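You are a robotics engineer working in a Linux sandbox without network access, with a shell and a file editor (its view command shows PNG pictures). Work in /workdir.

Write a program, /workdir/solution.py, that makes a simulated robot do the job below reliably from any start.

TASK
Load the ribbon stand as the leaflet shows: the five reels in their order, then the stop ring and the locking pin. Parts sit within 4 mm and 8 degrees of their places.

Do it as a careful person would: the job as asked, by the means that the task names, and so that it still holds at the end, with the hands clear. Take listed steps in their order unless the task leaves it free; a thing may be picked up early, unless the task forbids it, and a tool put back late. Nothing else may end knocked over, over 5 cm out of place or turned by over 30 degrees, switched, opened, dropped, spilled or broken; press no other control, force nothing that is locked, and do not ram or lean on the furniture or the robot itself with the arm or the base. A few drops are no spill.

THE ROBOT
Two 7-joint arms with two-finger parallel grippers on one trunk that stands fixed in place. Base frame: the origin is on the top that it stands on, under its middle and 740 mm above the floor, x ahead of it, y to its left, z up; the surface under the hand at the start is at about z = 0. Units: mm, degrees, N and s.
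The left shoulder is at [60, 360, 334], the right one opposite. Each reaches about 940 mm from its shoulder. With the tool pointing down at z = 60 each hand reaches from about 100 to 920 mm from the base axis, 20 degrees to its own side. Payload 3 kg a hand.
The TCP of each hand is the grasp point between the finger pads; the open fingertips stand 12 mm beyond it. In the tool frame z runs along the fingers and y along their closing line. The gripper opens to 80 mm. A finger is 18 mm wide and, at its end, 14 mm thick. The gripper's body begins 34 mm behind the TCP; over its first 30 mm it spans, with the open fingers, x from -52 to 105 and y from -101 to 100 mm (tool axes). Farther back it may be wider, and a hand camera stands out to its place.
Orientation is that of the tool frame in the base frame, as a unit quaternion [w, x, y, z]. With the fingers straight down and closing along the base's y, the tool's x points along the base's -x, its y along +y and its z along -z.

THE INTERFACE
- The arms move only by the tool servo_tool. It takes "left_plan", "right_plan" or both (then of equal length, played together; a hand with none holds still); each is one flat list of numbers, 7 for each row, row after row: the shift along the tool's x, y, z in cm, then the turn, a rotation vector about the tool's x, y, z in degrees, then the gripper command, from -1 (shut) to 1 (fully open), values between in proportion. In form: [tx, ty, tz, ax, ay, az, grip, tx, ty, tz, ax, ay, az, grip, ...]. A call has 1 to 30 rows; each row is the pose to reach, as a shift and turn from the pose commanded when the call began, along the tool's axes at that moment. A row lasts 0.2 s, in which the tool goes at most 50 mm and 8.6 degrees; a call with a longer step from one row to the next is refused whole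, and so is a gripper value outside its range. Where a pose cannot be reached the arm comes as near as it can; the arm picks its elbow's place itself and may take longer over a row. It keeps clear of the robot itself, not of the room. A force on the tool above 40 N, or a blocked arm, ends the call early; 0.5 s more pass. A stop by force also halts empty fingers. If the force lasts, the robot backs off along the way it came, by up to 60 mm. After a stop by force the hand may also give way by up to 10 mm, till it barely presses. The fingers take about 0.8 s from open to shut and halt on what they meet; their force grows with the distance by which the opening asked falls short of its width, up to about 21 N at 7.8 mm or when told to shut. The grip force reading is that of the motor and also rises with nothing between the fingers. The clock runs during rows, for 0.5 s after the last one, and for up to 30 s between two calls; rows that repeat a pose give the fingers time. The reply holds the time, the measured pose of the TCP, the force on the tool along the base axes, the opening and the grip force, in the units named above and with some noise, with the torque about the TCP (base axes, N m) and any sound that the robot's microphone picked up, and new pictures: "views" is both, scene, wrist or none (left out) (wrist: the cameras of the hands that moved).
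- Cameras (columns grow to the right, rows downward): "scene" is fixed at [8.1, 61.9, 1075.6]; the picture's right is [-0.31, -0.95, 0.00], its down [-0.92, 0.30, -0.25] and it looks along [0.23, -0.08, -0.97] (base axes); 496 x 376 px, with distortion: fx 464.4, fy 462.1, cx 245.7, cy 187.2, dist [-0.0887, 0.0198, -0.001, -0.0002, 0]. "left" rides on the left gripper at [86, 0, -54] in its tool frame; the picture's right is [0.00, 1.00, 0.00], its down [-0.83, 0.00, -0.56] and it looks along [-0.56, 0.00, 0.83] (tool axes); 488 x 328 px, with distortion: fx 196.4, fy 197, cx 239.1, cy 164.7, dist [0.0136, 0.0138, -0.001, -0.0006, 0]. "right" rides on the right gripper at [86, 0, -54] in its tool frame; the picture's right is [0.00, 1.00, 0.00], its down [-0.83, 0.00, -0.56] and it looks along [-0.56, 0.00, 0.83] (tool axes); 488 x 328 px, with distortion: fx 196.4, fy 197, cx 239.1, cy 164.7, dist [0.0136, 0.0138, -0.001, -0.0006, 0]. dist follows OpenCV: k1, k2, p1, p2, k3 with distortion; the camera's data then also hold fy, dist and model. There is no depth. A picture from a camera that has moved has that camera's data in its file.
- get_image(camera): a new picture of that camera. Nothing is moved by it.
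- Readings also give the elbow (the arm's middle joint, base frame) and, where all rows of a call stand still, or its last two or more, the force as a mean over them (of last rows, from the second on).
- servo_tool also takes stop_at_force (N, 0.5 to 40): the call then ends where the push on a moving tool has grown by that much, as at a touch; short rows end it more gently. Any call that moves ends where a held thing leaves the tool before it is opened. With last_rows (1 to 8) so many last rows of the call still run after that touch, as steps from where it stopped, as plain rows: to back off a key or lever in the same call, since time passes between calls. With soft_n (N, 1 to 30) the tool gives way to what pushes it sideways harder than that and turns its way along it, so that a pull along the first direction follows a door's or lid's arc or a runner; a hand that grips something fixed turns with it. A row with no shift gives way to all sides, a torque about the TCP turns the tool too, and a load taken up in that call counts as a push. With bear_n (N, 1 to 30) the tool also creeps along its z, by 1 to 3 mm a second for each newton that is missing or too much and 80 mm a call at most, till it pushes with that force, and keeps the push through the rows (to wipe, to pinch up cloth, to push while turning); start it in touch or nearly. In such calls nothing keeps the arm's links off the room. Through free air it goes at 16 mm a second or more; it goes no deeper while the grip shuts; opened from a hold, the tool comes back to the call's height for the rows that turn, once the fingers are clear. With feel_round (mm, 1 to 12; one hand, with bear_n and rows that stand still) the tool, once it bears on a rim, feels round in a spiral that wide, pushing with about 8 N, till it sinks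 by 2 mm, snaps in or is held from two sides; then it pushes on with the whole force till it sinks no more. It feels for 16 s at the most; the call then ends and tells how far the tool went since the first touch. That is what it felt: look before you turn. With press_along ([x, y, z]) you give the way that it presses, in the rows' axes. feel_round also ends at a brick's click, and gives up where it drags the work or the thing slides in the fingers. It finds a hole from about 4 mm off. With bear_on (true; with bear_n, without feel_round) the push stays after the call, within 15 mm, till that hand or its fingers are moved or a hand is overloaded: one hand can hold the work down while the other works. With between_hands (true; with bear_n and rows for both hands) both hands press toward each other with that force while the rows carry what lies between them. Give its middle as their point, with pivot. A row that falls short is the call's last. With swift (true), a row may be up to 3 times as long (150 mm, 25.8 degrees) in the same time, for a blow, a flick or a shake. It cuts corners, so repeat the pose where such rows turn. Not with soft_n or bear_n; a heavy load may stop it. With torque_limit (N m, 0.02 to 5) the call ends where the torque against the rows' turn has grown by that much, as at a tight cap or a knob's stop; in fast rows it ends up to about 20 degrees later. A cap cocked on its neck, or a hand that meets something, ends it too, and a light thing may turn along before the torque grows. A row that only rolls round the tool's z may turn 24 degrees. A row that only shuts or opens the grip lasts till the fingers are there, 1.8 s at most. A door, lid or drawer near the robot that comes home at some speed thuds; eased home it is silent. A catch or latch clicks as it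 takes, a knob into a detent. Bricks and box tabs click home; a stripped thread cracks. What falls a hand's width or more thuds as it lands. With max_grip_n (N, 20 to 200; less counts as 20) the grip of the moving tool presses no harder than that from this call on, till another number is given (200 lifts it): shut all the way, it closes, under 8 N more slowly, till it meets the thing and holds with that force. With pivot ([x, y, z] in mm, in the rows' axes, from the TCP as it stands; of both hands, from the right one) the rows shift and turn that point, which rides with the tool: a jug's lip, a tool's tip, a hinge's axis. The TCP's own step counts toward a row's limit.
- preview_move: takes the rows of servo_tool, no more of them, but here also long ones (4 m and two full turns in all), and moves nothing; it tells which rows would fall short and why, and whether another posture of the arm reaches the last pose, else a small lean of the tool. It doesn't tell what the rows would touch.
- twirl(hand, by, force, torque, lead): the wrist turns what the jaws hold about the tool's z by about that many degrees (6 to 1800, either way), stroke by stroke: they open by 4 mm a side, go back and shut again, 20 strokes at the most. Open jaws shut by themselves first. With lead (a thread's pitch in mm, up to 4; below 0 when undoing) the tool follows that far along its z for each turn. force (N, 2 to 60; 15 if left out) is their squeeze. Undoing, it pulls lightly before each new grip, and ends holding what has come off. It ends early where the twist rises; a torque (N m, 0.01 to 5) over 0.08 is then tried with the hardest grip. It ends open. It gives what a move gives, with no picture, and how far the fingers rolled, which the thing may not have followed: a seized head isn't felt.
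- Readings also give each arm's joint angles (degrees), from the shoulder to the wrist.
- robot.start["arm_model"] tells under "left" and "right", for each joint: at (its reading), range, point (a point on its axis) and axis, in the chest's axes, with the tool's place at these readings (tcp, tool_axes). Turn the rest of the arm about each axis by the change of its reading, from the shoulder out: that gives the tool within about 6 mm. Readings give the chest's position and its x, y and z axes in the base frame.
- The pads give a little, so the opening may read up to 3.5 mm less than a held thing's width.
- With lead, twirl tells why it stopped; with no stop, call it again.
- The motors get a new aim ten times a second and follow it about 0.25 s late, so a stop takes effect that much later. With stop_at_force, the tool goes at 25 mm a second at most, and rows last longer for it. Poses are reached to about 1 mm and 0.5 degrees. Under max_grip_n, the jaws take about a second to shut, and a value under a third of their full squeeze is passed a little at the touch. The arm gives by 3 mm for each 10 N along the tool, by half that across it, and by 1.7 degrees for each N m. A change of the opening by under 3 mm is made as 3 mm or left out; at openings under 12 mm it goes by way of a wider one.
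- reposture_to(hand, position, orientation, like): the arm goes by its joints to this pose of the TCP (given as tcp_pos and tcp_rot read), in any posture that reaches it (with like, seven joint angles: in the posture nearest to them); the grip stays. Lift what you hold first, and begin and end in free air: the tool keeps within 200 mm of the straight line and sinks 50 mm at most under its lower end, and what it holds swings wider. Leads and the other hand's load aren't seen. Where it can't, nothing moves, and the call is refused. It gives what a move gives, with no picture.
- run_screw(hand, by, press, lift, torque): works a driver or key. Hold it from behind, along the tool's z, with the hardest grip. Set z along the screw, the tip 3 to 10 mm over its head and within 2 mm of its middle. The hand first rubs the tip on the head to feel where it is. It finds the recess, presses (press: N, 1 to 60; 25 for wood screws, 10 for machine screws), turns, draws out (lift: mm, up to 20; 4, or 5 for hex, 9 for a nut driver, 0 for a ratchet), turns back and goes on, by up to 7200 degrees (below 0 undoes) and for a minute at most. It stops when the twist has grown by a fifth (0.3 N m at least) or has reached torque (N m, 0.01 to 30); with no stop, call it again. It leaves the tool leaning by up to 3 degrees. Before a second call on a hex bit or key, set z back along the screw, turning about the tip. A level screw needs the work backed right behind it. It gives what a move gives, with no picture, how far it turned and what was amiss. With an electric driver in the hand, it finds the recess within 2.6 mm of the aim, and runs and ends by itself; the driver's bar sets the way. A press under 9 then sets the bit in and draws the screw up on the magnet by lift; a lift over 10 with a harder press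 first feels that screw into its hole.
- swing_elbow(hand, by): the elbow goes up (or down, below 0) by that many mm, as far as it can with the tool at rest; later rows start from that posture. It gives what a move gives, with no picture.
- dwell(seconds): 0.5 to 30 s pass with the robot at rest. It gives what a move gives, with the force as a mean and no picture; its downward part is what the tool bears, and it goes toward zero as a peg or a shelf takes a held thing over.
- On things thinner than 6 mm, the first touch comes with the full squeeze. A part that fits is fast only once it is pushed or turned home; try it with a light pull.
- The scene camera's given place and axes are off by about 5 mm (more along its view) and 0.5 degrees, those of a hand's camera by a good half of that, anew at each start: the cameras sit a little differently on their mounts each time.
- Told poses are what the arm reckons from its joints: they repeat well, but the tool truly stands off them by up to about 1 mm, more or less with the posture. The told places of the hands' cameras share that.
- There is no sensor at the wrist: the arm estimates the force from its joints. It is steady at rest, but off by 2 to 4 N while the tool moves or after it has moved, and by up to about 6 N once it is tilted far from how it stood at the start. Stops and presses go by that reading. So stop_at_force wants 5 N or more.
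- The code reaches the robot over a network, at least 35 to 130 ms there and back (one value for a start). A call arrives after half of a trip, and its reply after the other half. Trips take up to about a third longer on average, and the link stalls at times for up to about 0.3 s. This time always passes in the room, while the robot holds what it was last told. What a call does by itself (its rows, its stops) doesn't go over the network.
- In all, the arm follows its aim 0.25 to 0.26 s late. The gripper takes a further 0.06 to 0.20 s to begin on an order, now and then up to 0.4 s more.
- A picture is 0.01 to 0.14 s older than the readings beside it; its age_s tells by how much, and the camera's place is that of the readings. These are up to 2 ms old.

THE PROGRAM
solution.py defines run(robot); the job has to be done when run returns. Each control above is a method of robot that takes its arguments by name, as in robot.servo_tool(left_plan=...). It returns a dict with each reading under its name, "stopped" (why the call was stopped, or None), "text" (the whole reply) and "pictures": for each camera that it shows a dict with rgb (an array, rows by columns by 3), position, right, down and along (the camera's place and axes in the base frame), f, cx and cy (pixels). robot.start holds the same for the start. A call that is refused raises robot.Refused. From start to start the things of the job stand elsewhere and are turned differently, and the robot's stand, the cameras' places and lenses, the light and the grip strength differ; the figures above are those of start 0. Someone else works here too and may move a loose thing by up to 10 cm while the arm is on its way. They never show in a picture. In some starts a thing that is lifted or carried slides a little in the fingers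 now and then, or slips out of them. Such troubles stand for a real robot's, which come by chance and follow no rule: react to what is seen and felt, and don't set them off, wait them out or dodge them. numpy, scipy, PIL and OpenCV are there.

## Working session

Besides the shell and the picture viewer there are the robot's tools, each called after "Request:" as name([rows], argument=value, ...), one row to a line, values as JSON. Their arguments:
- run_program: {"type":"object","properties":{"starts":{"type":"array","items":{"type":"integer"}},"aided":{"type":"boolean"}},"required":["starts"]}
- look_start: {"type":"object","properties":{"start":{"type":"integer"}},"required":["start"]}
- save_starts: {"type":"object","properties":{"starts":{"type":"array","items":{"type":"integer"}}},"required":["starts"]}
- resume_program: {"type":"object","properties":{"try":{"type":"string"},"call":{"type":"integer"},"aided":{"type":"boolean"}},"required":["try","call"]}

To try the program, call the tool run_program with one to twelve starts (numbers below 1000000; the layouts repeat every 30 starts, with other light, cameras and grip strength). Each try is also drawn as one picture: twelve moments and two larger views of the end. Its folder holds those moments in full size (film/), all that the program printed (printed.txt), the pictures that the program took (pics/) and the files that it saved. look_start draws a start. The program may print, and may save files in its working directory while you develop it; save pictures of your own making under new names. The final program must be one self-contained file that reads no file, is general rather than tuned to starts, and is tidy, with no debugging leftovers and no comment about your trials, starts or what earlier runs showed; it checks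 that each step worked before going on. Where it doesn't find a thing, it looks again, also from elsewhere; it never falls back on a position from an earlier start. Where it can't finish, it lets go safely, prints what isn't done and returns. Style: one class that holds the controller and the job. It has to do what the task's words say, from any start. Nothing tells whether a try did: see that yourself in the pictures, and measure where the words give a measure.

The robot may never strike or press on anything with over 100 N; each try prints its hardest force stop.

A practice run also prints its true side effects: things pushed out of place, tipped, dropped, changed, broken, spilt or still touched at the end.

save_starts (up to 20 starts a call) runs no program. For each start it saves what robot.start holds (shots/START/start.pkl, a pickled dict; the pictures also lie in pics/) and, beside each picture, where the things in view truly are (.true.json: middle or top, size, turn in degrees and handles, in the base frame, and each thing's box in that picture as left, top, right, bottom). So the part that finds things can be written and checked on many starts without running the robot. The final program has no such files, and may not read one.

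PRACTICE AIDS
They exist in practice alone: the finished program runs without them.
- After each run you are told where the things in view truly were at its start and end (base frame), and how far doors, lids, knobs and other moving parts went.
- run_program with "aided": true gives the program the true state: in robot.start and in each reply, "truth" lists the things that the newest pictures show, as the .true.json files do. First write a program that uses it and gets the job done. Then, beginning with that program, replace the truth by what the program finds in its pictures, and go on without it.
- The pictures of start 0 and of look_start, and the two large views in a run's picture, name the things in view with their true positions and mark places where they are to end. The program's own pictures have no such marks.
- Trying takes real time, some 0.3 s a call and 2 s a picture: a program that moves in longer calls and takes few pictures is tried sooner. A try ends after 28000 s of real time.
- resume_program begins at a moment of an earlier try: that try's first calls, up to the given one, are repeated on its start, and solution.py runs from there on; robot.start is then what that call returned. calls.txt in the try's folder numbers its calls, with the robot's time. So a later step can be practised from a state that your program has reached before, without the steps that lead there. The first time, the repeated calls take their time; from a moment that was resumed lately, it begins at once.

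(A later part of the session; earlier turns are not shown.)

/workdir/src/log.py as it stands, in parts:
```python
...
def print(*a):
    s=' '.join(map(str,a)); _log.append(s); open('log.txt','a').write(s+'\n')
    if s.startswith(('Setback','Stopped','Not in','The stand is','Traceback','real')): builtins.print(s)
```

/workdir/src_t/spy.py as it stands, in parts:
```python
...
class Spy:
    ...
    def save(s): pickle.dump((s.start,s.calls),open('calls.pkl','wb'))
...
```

View /tmp/end200.png

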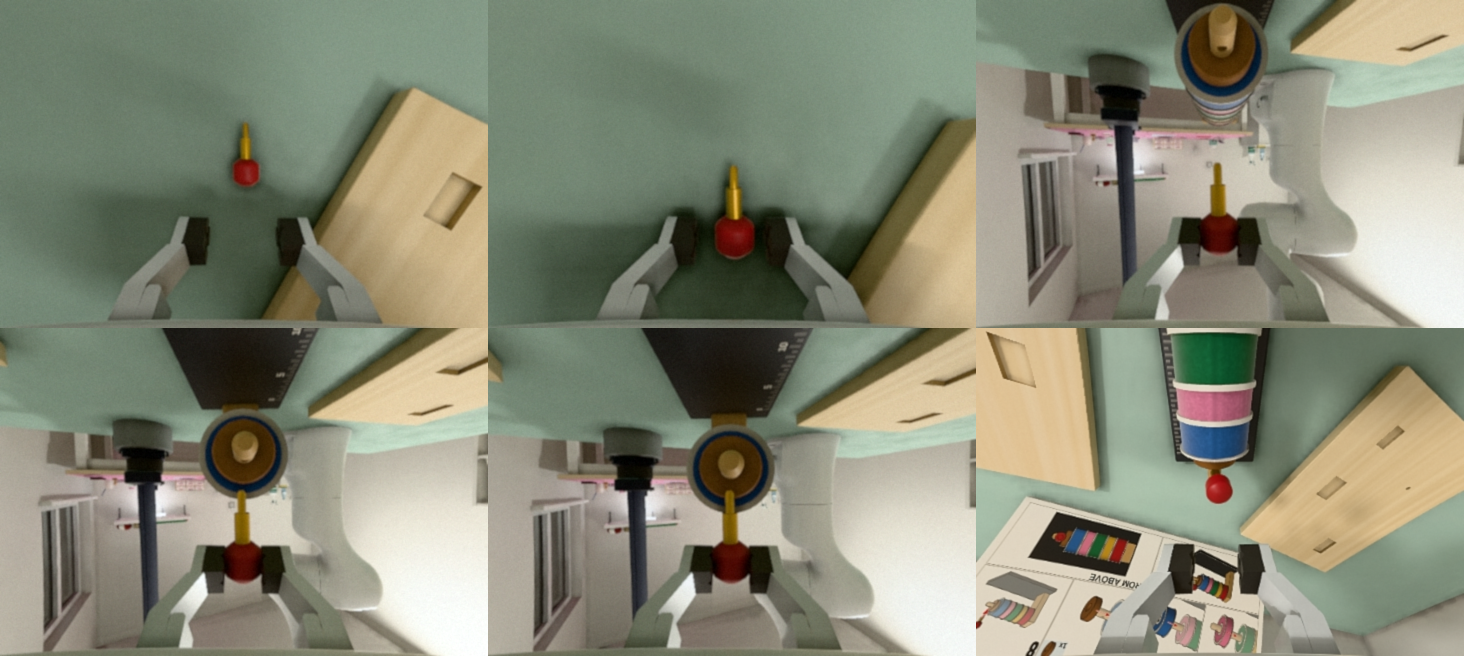

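Request:
run_program(starts=[210,211,212,213,214,215,216,217,218,219])

```text
start 210: the program ran to its end; ended at 585 s after 292 calls; force stops 0; side effects: none; picture: runs/044_start210/film.png
truly, at the start (base frame, mm): ribbon stand middle [373.0, -65.0, 59.0], turned 35.0 degrees; red ribbon reel middle [445.0, -362.0, 39.0], turned -180.0 degrees; gold ribbon reel middle [335.0, 110.0, 39.0], turned 180.0 degrees; green ribbon reel middle [359.0, -273.0, 39.0], turned -180.0 degrees; pink ribbon reel middle [425.0, 200.0, 39.0], turned 180.0 degrees; blue ribbon reel middle [275.0, -364.0, 39.0], turned -180.0 degrees; stop ring middle [250.0, 110.0, 30.0], turned -180.0 degrees; locking pin middle [447.0, 275.0, 10.0], turned -90.0 degrees; stand leaflet middle [615.0, -80.0, 133.0], turned -90.0 degrees; parts board middle [340.0, 160.0, 8.0], turned -90.0 degrees; parts board middle [359.0, -318.0, 8.0], turned -90.0 degrees
truly, at the end (base frame, mm): ribbon stand middle [373.0, -65.0, 59.0], turned 35.0 degrees; red ribbon reel middle [323.0, -101.0, 95.0], turned -55.0 degrees; gold ribbon reel middle [341.0, -88.0, 95.0], turned -55.0 degrees; green ribbon reel middle [360.0, -75.0, 95.0], turned 125.0 degrees; pink ribbon reel middle [379.0, -61.0, 95.0], turned 125.0 degrees; blue ribbon reel middle [398.0, -48.0, 95.0], turned 125.0 degrees; stop ring middle [413.0, -37.0, 95.0], turned -55.0 degrees; locking pin middle [425.0, -27.0, 114.0], turned -41.0 degrees
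Setback: the locking pin has moved.
Setback: there is no room for the fingers round the locking pin.
The stand is loaded.

start 211: the program ran to its end; ended at 493 s after 285 calls; force stops 0; side effects: none; picture: runs/044_start211/film.png
truly, at the start (base frame, mm): ribbon stand middle [280.0, -90.0, 59.0], turned -41.0 degrees; red ribbon reel middle [438.0, -375.0, 39.0], turned -176.0 degrees; gold ribbon reel middle [315.0, 107.0, 39.0], turned -170.0 degrees; green ribbon reel middle [347.0, -292.0, 39.0], turned -176.0 degrees; pink ribbon reel middle [388.0, 211.0, 39.0], turned -170.0 degrees; blue ribbon reel middle [268.0, -387.0, 39.0], turned -176.0 degrees; stop ring middle [231.0, 93.0, 30.0], turned -170.0 degrees; locking pin middle [474.0, 230.0, 10.0], turned 4.0 degrees; stand leaflet middle [615.0, -80.0, 133.0], turned -90.0 degrees; parts board middle [350.0, -336.0, 8.0], turned -86.0 degrees; parts board middle [311.0, 157.0, 8.0], turned -80.0 degrees
truly, at the end (base frame, mm): ribbon stand middle [280.0, -90.0, 59.0], turned -41.0 degrees; red ribbon reel middle [233.0, -49.0, 95.0], turned -131.0 degrees; gold ribbon reel middle [250.0, -64.0, 95.0], turned 48.0 degrees; green ribbon reel middle [268.0, -80.0, 95.0], turned 48.0 degrees; pink ribbon reel middle [285.0, -95.0, 95.0], turned 48.0 degrees; blue ribbon reel middle [302.0, -110.0, 95.0], turned 49.0 degrees; stop ring middle [316.0, -123.0, 95.0], turned 48.0 degrees; locking pin middle [328.0, -133.0, 114.0], turned 3.0 degrees
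Setback: the blue reel slipped out of the fingers.
The stand is loaded.

start 212: the program ran to its end; ended at 432 s after 264 calls; force stops 0; side effects: none; picture: runs/044_start212/film.png
truly, at the start (base frame, mm): ribbon stand middle [332.0, -66.0, 59.0], turned 28.0 degrees; red ribbon reel middle [435.0, -343.0, 39.0], turned -177.0 degrees; gold ribbon reel middle [302.0, 112.0, 39.0], turned 174.0 degrees; green ribbon reel middle [345.0, -258.0, 39.0], turned -177.0 degrees; pink ribbon reel middle [402.0, 191.0, 39.0], turned 174.0 degrees; blue ribbon reel middle [265.0, -352.0, 39.0], turned -177.0 degrees; stop ring middle [218.0, 121.0, 30.0], turned 174.0 degrees; locking pin middle [258.0, 207.0, 28.0], turned -96.0 degrees; stand leaflet middle [609.0, -78.0, 133.0], turned -89.0 degrees; parts board middle [348.0, -303.0, 8.0], turned -87.0 degrees; parts board middle [313.0, 161.0, 8.0], turned -96.0 degrees
truly, at the end (base frame, mm): ribbon stand middle [332.0, -66.0, 59.0], turned 28.0 degrees; red ribbon reel middle [277.0, -96.0, 95.0], turned 118.0 degrees; gold ribbon reel middle [298.0, -85.0, 95.0], turned -62.0 degrees; green ribbon reel middle [318.0, -74.0, 95.0], turned 118.0 degrees; pink ribbon reel middle [338.0, -63.0, 95.0], turned -62.0 degrees; blue ribbon reel middle [359.0, -52.0, 95.0], turned 118.0 degrees; stop ring middle [375.0, -43.0, 95.0], turned -62.0 degrees; locking pin middle [389.0, -37.0, 114.0], turned -62.0 degrees
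The stand is loaded.

start 213: the program ran to its end; ended at 674 s after 360 calls; force stops 0; side effects: none; picture: runs/044_start213/film.png
truly, at the start (base frame, mm): ribbon stand middle [323.0, -116.0, 59.0], turned -155.0 degrees; red ribbon reel middle [388.0, -411.0, 39.0], turned 180.0 degrees; gold ribbon reel middle [275.0, 55.0, 39.0], turned 177.0 degrees; green ribbon reel middle [303.0, -320.0, 39.0], turned 180.0 degrees; pink ribbon reel middle [369.0, 140.0, 39.0], turned 177.0 degrees; blue ribbon reel middle [218.0, -410.0, 39.0], turned 180.0 degrees; stop ring middle [190.0, 60.0, 30.0], turned 177.0 degrees; locking pin middle [285.0, 278.0, 10.0], turned -61.0 degrees; stand leaflet middle [559.0, -96.0, 133.0], turned -91.0 degrees; parts board middle [282.0, 105.0, 8.0], turned -93.0 degrees; parts board middle [303.0, -365.0, 8.0], turned -90.0 degrees
truly, at the end (base frame, mm): ribbon stand middle [323.0, -117.0, 59.0], turned -154.0 degrees; red ribbon reel middle [379.0, -90.0, 95.0], turned -64.0 degrees; gold ribbon reel middle [358.0, -100.0, 95.0], turned -64.0 degrees; green ribbon reel middle [338.0, -110.0, 95.0], turned -65.0 degrees; pink ribbon reel middle [317.0, -120.0, 96.0], turned -64.0 degrees; blue ribbon reel middle [296.0, -130.0, 95.0], turned -64.0 degrees; stop ring middle [279.0, -138.0, 95.0], turned -65.0 degrees; locking pin middle [265.0, -145.0, 114.0], turned -118.0 degrees
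Setback: the locking pin slipped out of the fingers.
Setback: the locking pin slipped out of the fingers.
The stand is loaded.

start 214: the program ran to its end; ended at 503 s after 283 calls; force stops 0; side effects: none; picture: runs/044_start214/film.png
truly, at the start (base frame, mm): ribbon stand middle [280.0, -95.0, 59.0], turned 156.0 degrees; red ribbon reel middle [427.0, -373.0, 39.0], turned 177.0 degrees; gold ribbon reel middle [323.0, 97.0, 39.0], turned -175.0 degrees; green ribbon reel middle [346.0, -279.0, 39.0], turned 177.0 degrees; pink ribbon reel middle [405.0, 194.0, 39.0], turned -175.0 degrees; blue ribbon reel middle [257.0, -365.0, 39.0], turned 177.0 degrees; stop ring middle [239.0, 90.0, 30.0], turned -175.0 degrees; locking pin middle [466.0, 238.0, 10.0], turned 171.0 degrees; stand leaflet middle [615.0, -80.0, 133.0], turned -90.0 degrees; parts board middle [324.0, 147.0, 8.0], turned -85.0 degrees; parts board middle [344.0, -324.0, 8.0], turned -93.0 degrees
truly, at the end (base frame, mm): ribbon stand middle [279.0, -96.0, 59.0], turned 157.0 degrees; red ribbon reel middle [336.0, -120.0, 95.0], turned -113.0 degrees; gold ribbon reel middle [315.0, -111.0, 95.0], turned -113.0 degrees; green ribbon reel middle [294.0, -102.0, 95.0], turned -113.0 degrees; pink ribbon reel middle [273.0, -93.0, 95.0], turned -113.0 degrees; blue ribbon reel middle [251.0, -84.0, 95.0], turned -113.0 degrees; stop ring middle [234.0, -76.0, 95.0], turned -113.0 degrees; locking pin middle [220.0, -71.0, 114.0], turned -143.0 degrees
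Setback: the blue reel did not go onto the rod.
The stand is loaded.

start 215: the program ran to its end; ended at 449 s after 267 calls; force stops 0; side effects: none; picture: runs/044_start215/film.png
truly, at the start (base frame, mm): ribbon stand middle [323.0, -86.0, 59.0], turned 158.0 degrees; red ribbon reel middle [428.0, -372.0, 39.0], turned -173.0 degrees; gold ribbon reel middle [324.0, 113.0, 39.0], turned -165.0 degrees; green ribbon reel middle [332.0, -294.0, 39.0], turned -173.0 degrees; pink ribbon reel middle [388.0, 223.0, 39.0], turned -165.0 degrees; blue ribbon reel middle [259.0, -394.0, 39.0], turned -173.0 degrees; stop ring middle [242.0, 91.0, 30.0], turned -165.0 degrees; locking pin middle [425.0, -33.0, 10.0], turned -160.0 degrees; stand leaflet middle [615.0, -80.0, 133.0], turned -90.0 degrees; parts board middle [316.0, 162.0, 8.0], turned -75.0 degrees
truly, at the end (base frame, mm): ribbon stand middle [323.0, -87.0, 59.0], turned 159.0 degrees; red ribbon reel middle [381.0, -109.0, 95.0], turned 69.0 degrees; gold ribbon reel middle [359.0, -101.0, 95.0], turned -111.0 degrees; green ribbon reel middle [338.0, -93.0, 95.0], turned -111.0 degrees; pink ribbon reel middle [316.0, -85.0, 95.0], turned -111.0 degrees; blue ribbon reel middle [295.0, -76.0, 95.0], turned -111.0 degrees; stop ring middle [277.0, -70.0, 95.0], turned -111.0 degrees; locking pin middle [263.0, -64.0, 114.0], turned -149.0 degrees
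The stand is loaded.

start 216: the program ran to its end; ended at 504 s after 281 calls; force stops 0; side effects: none; picture: runs/044_start216/film.png
truly, at the start (base frame, mm): ribbon stand middle [313.0, -93.0, 59.0], turned 167.0 degrees; red ribbon reel middle [434.0, -379.0, 39.0], turned -176.0 degrees; gold ribbon reel middle [297.0, 120.0, 39.0], turned -180.0 degrees; green ribbon reel middle [343.0, -296.0, 39.0], turned -176.0 degrees; pink ribbon reel middle [387.0, 211.0, 39.0], turned -180.0 degrees; blue ribbon reel middle [265.0, -392.0, 39.0], turned -176.0 degrees; stop ring middle [212.0, 119.0, 30.0], turned -180.0 degrees; locking pin middle [370.0, 38.0, 10.0], turned -94.0 degrees; stand leaflet middle [615.0, -94.0, 133.0], turned -90.0 degrees; parts board middle [302.0, 170.0, 8.0], turned -90.0 degrees; parts board middle [346.0, -341.0, 8.0], turned -86.0 degrees
truly, at the end (base frame, mm): ribbon stand middle [313.0, -93.0, 59.0], turned 167.0 degrees; red ribbon reel middle [373.0, -106.0, 95.0], turned -103.0 degrees; gold ribbon reel middle [351.0, -101.0, 95.0], turned -103.0 degrees; green ribbon reel middle [329.0, -96.0, 95.0], turned -103.0 degrees; pink ribbon reel middle [306.0, -91.0, 95.0], turned -103.0 degrees; blue ribbon reel middle [284.0, -86.0, 95.0], turned -103.0 degrees; stop ring middle [265.0, -82.0, 95.0], turned -103.0 degrees; locking pin middle [250.0, -78.0, 114.0], turned -133.0 degrees
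The stand is loaded.

start 217: the program ran to its end; ended at 612 s after 318 calls; force stops 0; side effects: none; picture: runs/044_start217/film.png
truly, at the start (base frame, mm): ribbon stand middle [367.0, -136.0, 59.0], turned -98.0 degrees; red ribbon reel middle [389.0, -439.0, 39.0], turned 178.0 degrees; gold ribbon reel middle [285.0, 60.0, 39.0], turned 180.0 degrees; green ribbon reel middle [308.0, -346.0, 39.0], turned 178.0 degrees; pink ribbon reel middle [375.0, 150.0, 39.0], turned 180.0 degrees; blue ribbon reel middle [219.0, -432.0, 39.0], turned 178.0 degrees; stop ring middle [200.0, 60.0, 30.0], turned 180.0 degrees; locking pin middle [277.0, 227.0, 10.0], turned -96.0 degrees; stand leaflet middle [565.0, -130.0, 133.0], turned -90.0 degrees; parts board middle [290.0, 110.0, 8.0], turned -90.0 degrees
truly, at the end (base frame, mm): ribbon stand middle [367.0, -136.0, 59.0], turned -97.0 degrees; red ribbon reel middle [375.0, -74.0, 95.0], turned 174.0 degrees; gold ribbon reel middle [372.0, -97.0, 95.0], turned 175.0 degrees; green ribbon reel middle [369.0, -120.0, 95.0], turned -9.0 degrees; pink ribbon reel middle [366.0, -143.0, 95.0], turned 174.0 degrees; blue ribbon reel middle [363.0, -165.0, 95.0], turned -7.0 degrees; stop ring middle [361.0, -184.0, 95.0], turned -8.0 degrees; locking pin middle [359.0, -199.0, 114.0], turned -29.0 degrees
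The stand is loaded.

start 218: the program ran to its end; ended at 529 s after 290 calls; force stops 0; side effects: none; picture: runs/044_start218/film.png
truly, at the start (base frame, mm): ribbon stand middle [301.0, -107.0, 59.0], turned 158.0 degrees; red ribbon reel middle [434.0, -370.0, 39.0], turned -174.0 degrees; gold ribbon reel middle [330.0, 125.0, 39.0], turned -173.0 degrees; green ribbon reel middle [339.0, -290.0, 39.0], turned -174.0 degrees; pink ribbon reel middle [408.0, 225.0, 39.0], turned -173.0 degrees; blue ribbon reel middle [265.0, -389.0, 39.0], turned -174.0 degrees; stop ring middle [246.0, 114.0, 30.0], turned -173.0 degrees; locking pin middle [317.0, -27.0, 10.0], turned 89.0 degrees; stand leaflet middle [609.0, -74.0, 133.0], turned -91.0 degrees; parts board middle [329.0, 175.0, 8.0], turned -83.0 degrees
truly, at the end (base frame, mm): ribbon stand middle [301.0, -107.0, 59.0], turned 158.0 degrees; red ribbon reel middle [359.0, -130.0, 95.0], turned 68.0 degrees; gold ribbon reel middle [338.0, -121.0, 95.0], turned -112.0 degrees; green ribbon reel middle [316.0, -113.0, 95.0], turned 68.0 degrees; pink ribbon reel middle [295.0, -104.0, 95.0], turned -112.0 degrees; blue ribbon reel middle [274.0, -95.0, 95.0], turned -112.0 degrees; stop ring middle [256.0, -88.0, 95.0], turned -112.0 degrees; locking pin middle [242.0, -82.0, 114.0], turned 43.0 degrees
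Setback: the hand met something on its way.
The stand is loaded.

start 219: the program ran to its end; ended at 502 s after 286 calls; force stops 0; side effects: none; picture: runs/044_start219/film.png
truly, at the start (base frame, mm): ribbon stand middle [274.0, -94.0, 59.0], turned -3.0 degrees; red ribbon reel middle [430.0, -426.0, 39.0], turned 174.0 degrees; gold ribbon reel middle [315.0, 42.0, 39.0], turned -177.0 degrees; green ribbon reel middle [354.0, -328.0, 39.0], turned 174.0 degrees; pink ribbon reel middle [401.0, 136.0, 39.0], turned -177.0 degrees; blue ribbon reel middle [261.0, -410.0, 39.0], turned 174.0 degrees; stop ring middle [230.0, 38.0, 30.0], turned -177.0 degrees; locking pin middle [349.0, 260.0, 10.0], turned -146.0 degrees; stand leaflet middle [615.0, -130.0, 133.0], turned -90.0 degrees; parts board middle [350.0, -373.0, 8.0], turned -95.0 degrees
truly, at the end (base frame, mm): ribbon stand middle [274.0, -94.0, 59.0], turned -3.0 degrees; red ribbon reel middle [212.0, -91.0, 95.0], turned 87.0 degrees; gold ribbon reel middle [235.0, -92.0, 95.0], turned 87.0 degrees; green ribbon reel middle [258.0, -93.0, 95.0], turned 87.0 degrees; pink ribbon reel middle [281.0, -95.0, 95.0], turned 87.0 degrees; blue ribbon reel middle [304.0, -96.0, 95.0], turned -93.0 degrees; stop ring middle [323.0, -97.0, 95.0], turned 87.0 degrees; locking pin middle [338.0, -97.0, 114.0], turned 177.0 degrees
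The stand is loaded.
```

```bash
cd /workdir; cat > /tmp/meas.py <<'E'
import numpy as np
D={
210:([373,-65,35],[[323,-101,95,-55],[341,-88,95,-55],[360,-75,95,125],[379,-61,95,125],[398,-48,95,125],[413,-37,95,-55],[425,-27,114,None]]),
211:([280,-90,-41],[[233,-49,95,-131],[250,-64,95,48],[268,-80,95,48],[285,-95,95,48],[302,-110,95,49],[316,-123,95,48],[328,-133,114,None]]),
212:([332,-66,28],[[277,-96,95,118],[298,-85,95,-62],[318,-74,95,118],[338,-63,95,-62],[359,-52,95,118],[375,-43,95,-62],[389,-37,114,None]]),
213:([323,-117,-154],[[379,-90,95,-64],[358,-100,95,-64],[338,-110,95,-65],[317,-120,96,-64],[296,-130,95,-64],[279,-138,95,-65],[265,-145,114,None]]),
214:([279,-96,157],[[336,-120,95,-113],[315,-111,95,-113],[294,-102,95,-113],[273,-93,95,-113],[251,-84,95,-113],[234,-76,95,-113],[220,-71,114,None]]),
215:([323,-87,159],[[381,-109,95,69],[359,-101,95,-111],[338,-93,95,-111],[316,-85,95,-111],[295,-76,95,-111],[277,-70,95,-111],[263,-64,114,None]]),
216:([313,-93,167],[[373,-106,95,-103],[351,-101,95,-103],[329,-96,95,-103],[306,-91,95,-103],[284,-86,95,-103],[265,-82,95,-103],[250,-78,114,None]]),
217:([367,-136,-97],[[375,-74,95,174],[372,-97,95,175],[369,-120,95,-9],[366,-143,95,174],[363,-165,95,-7],[361,-184,95,-8],[359,-199,114,None]]),
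218:([301,-107,158],[[359,-130,95,68],[338,-121,95,-112],[316,-113,95,68],[295,-104,95,-112],[274,-95,95,-112],[256,-88,95,-112],[242,-82,114,None]]),
219:([274,-94,-3],[[212,-91,95,87],[235,-92,95,87],[258,-93,95,87],[281,-95,95,87],[304,-96,95,-93],[323,-97,95,87],[338,-97,114,None]]),
}
for s,(st,ps) in D.items():
    a=np.radians(st[2]); u=np.array([np.cos(a),np.sin(a)]); v=np.array([-u[1],u[0]])
    al=[(np.array(p[:2])-st[:2])@u for p in ps]; la=[(np.array(p[:2])-st[:2])@v for p in ps]
    an=[((p[3]-st[2]-90+90)%180-90) for p in ps[:6]]
    print(s,'along',np.round(al,1),'max side %.1f'%max(map(abs,la)),'max yaw',max(map(abs,an)))
E
python3 /tmp/meas.py; echo; grep -n -i "stop\|block" runs/044_start218/calls.txt | cut -c1-260 | head -30; head -3 runs/044_start218/calls.txt | cut -c1-300; grep -n "met something" -B22 -A3 solution.py | head -80
```

```text
210 along [-61.6 -39.4 -16.4   7.2  30.2  48.8  64.4] max side 1.3 max yaw 0
211 along [-62.4 -39.7 -15.6   7.1  29.7  48.8  64.4] max side 1.3 max yaw 1
212 along [-62.6 -38.9 -16.1   6.7  30.4  48.8  63.9] max side 1.2 max yaw 0
213 along [-62.2 -38.9 -16.6   6.7  30.   48.8  64.4] max side 0.4 max yaw 1
214 along [-61.8 -39.  -16.2   6.7  30.5  49.2  64.1] max side 0.8 max yaw 0
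215 along [-62.  -38.6 -16.2   7.3  30.1  49.   64.3] max side 0.6 max yaw 0
216 along [-61.4 -38.8 -16.3   7.3  29.8  49.2  64.8] max side 0.8 max yaw 0
217 along [-62.5 -39.3 -16.1   7.1  29.3  48.4  63.5] max side 0.4 max yaw 2
218 along [-62.4 -39.6 -16.2   6.7  29.5  48.8  64.1] max side 1.1 max yaw 0
219 along [-62.1 -39.1 -16.    7.   30.1  49.1  64.1] max side 0.6 max yaw 0

1 1.4 s servo_tool
2 2.3 s servo_tool
3 4.3 s reposture_to
734-            self.set_fingers(lost.width + 3)
735-            raise RuntimeError(f"the {lost.part.name} slipped out of the fingers")
736-        return self.reading["stopped"]
737-
738-    def servo(self, steps, **options):
739-        grip = self.openings[self.hand] / 40 - 1
740-        plan = [float(value) for step in steps for value in (*step[:3] / 10, *step[3:], grip)]
741-        return self.command(self.robot.servo_tool, **{self.hand + "_plan": plan}, **options)
742-
743-    def glide(self, goal, touch=None, stride=5.0):
744-        """Go straight toward the goal; returns whether something stopped the tool."""
745-        step = step_between(self.tool(), goal)
746-        if norm(step[3:]) > 25:
747-            raise RuntimeError("the hand would have to turn too far this near to things")
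748-        count = min(30, int(max(norm(step[:3]) / (stride if touch else 25), norm(step[3:]) / 6)) + 1)
749-        options = {"stop_at_force": touch} if touch else {}
750-        return bool(self.servo([step * k / count for k in range(1, count + 1)], **options))
751-
752-    def move(self, goal, touch=None):
753-        """Go straight to the goal, and make up what is missing."""
754-        for _ in range(3):
755-            if self.glide(goal, touch):
756:                raise RuntimeError("the hand met something on its way")
757-            if np.abs(step_between(self.tool(), goal)).max() < 1.8:
758-                return
759-        raise RuntimeError("the hand fell short of its goal")
--
819-        ends = np.array([start, goal])
820-        spare = self.clearance(self.hand, ends, balls, solids) - 1
821-        lowest = min(HOVER, *tool_at(arm, ends)[:, 2, 3]) - 15
822-
823-        def clear(first, last):
824-            line = np.linspace(first, last, int(np.abs(last - first).max() / 4) + 2)
825-            margins = np.minimum([0, gap], (spare + np.abs(line[:, None] - ends).max(2)[..., None] / 3).min(1))
826-            return tool_at(arm, line)[:, 2, 3].min() > lowest and np.all(self.clearance(self.hand, line, balls, solids) > margins)
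827-
828-        for gap in SWING_GAPS:
829-            way = find_way(start, goal, clear, arm.limits, self.chance)
830-            if way:
831-                return way
832-        raise RuntimeError("there is no clear way for the arm")
833-
834-    def swing(self, joints, splits=2):
835-        """Turn the working arm's joints to a posture; a refused move is tried again in halves."""
836-        tool = tool_at(self.arms[self.hand], joints)
837-        x, y, z, w = Rotation.from_matrix(tool[:3, :3]).as_quat()
838-        try:
839-            if self.command(self.robot.reposture_to, hand=self.hand, position=tool[:3, 3].tolist(),
840-                            orientation=[w, x, y, z], like=joints.tolist()):
841:                raise RuntimeError("the arm met something on its way")
842-        except self.robot.Refused:
843-            if not splits:
844-                raise
```

View /workdir/runs/044_start218/film.png

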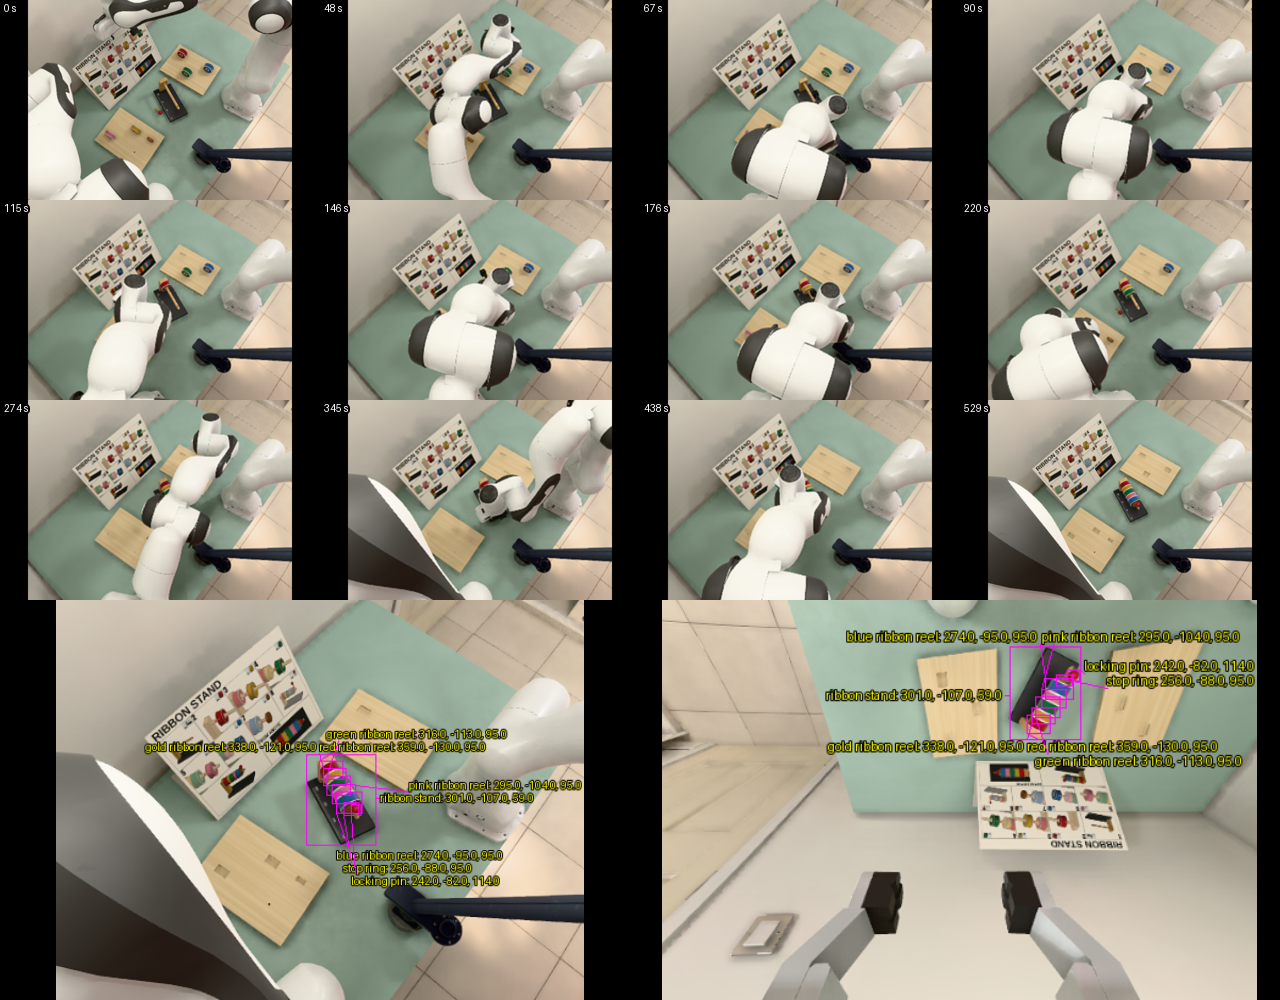

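```bash
cd /workdir; ls runs/044_start218/pics/*.png | xargs -n1 basename | tr '\n' ' '; echo; sed -n 200,290p runs/044_start218/calls.txt | awk '{printf "%s:%s:%s  ", $1,$2,substr($4,1,5)}'; echo; python3 - <<'E'
from PIL import Image, ImageDraw
import glob,os
fs=sorted(glob.glob('/workdir/runs/044_start218/pics/*.png'))[-20:]
W=Image.new('RGB',(366*5,246*4))
for i,f in enumerate(fs):
    m=Image.open(f).convert('RGB').resize((366,246)); ImageDraw.Draw(m).text((3,3),os.path.basename(f),fill='yellow'); W.paste(m,((i%5)*366,(i//5)*246))
W.save('/tmp/e218.png')
E
```

```text
000_left.png 000_right.png 000_scene.png 007_right.png 009_right.png 013_left.png 015_left.png 020_left.png 023_left.png 025_left.png 036_left.png 039_left.png 051_left.png 062_left.png 065_left.png 068_left.png 071_left.png 079_left.png 082_left.png 093_left.png 103_left.png 106_left.png 109_left.png 111_left.png 120_left.png 123_left.png 134_left.png 143_left.png 147_left.png 149_left.png 151_left.png 159_left.png 161_left.png 172_left.png 181_left.png 186_left.png 188_left.png 190_left.png 200_left.png 202_left.png 213_left.png 221_left.png 227_right.png 230_right.png 232_right.png 239_right.png 241_right.png 255_left.png 264_left.png 268_left.png 270_left.png 277_left.png 279_left.png 281_left.png 300_left.png 303_left.png 305_left.png 314_left.png 316_left.png 318_left.png 328_left.png 
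200:331.0:servo  201:332.3:servo  202:333.7:servo  203:335.0:servo  204:336.1:servo  205:338.6:repos  206:338.6:get_i  207:343.0:servo  208:343.1:get_i  209:344.9:servo  210:347.4:servo  211:348.6:servo  212:349.6:servo  213:350.8:servo  214:351.7:servo  215:352.6:servo  216:354.6:repos  217:356.6:repos  218:358.5:repos  219:360.4:repos  220:361.4:servo  221:361.4:get_i  222:365.2:servo  223:366.9:servo  224:369.1:servo  225:369.8:servo  226:371.0:servo  227:371.9:repos  228:372.9:servo  229:372.9:get_i  230:399.6:repos  231:401.0:servo  232:401.1:get_i  233:406.5:servo  234:406.6:get_i  235:410.4:servo  236:411.6:servo  237:413.1:servo  238:437.6:repos  239:438.6:servo  240:438.6:get_i  241:444.1:servo  242:444.2:get_i  243:448.0:servo  244:448.0:get_i  245:449.3:servo  246:450.7:servo  247:452.0:servo  248:453.2:servo  249:454.6:servo  250:457.5:repos  251:464.2:servo  252:469.2:servo  253:470.2:servo  254:471.3:servo  255:472.3:servo  256:474.0:servo  257:478.1:repos  258:479.9:repos  259:481.4:repos  260:482.7:repos  261:483.8:servo  262:483.9:get_i  263:489.6:servo  264:489.7:get_i  265:493.0:servo  266:493.1:get_i  267:494.7:servo  268:496.0:servo  269:497.4:servo  270:498.5:servo  271:499.9:servo  272:502.6:repos  273:504.4:repos  274:506.2:repos  275:506.3:get_i  276:509.1:servo  277:509.2:get_i  278:510.8:servo  279:510.8:get_i  280:512.2:servo  281:516.5:servo  282:517.5:servo  283:518.6:servo  284:519.6:servo  285:520.5:servo  286:523.6:repos  287:524.7:servo  288:524.8:get_i  289:527.0:repos  290:529.0:repos  
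```

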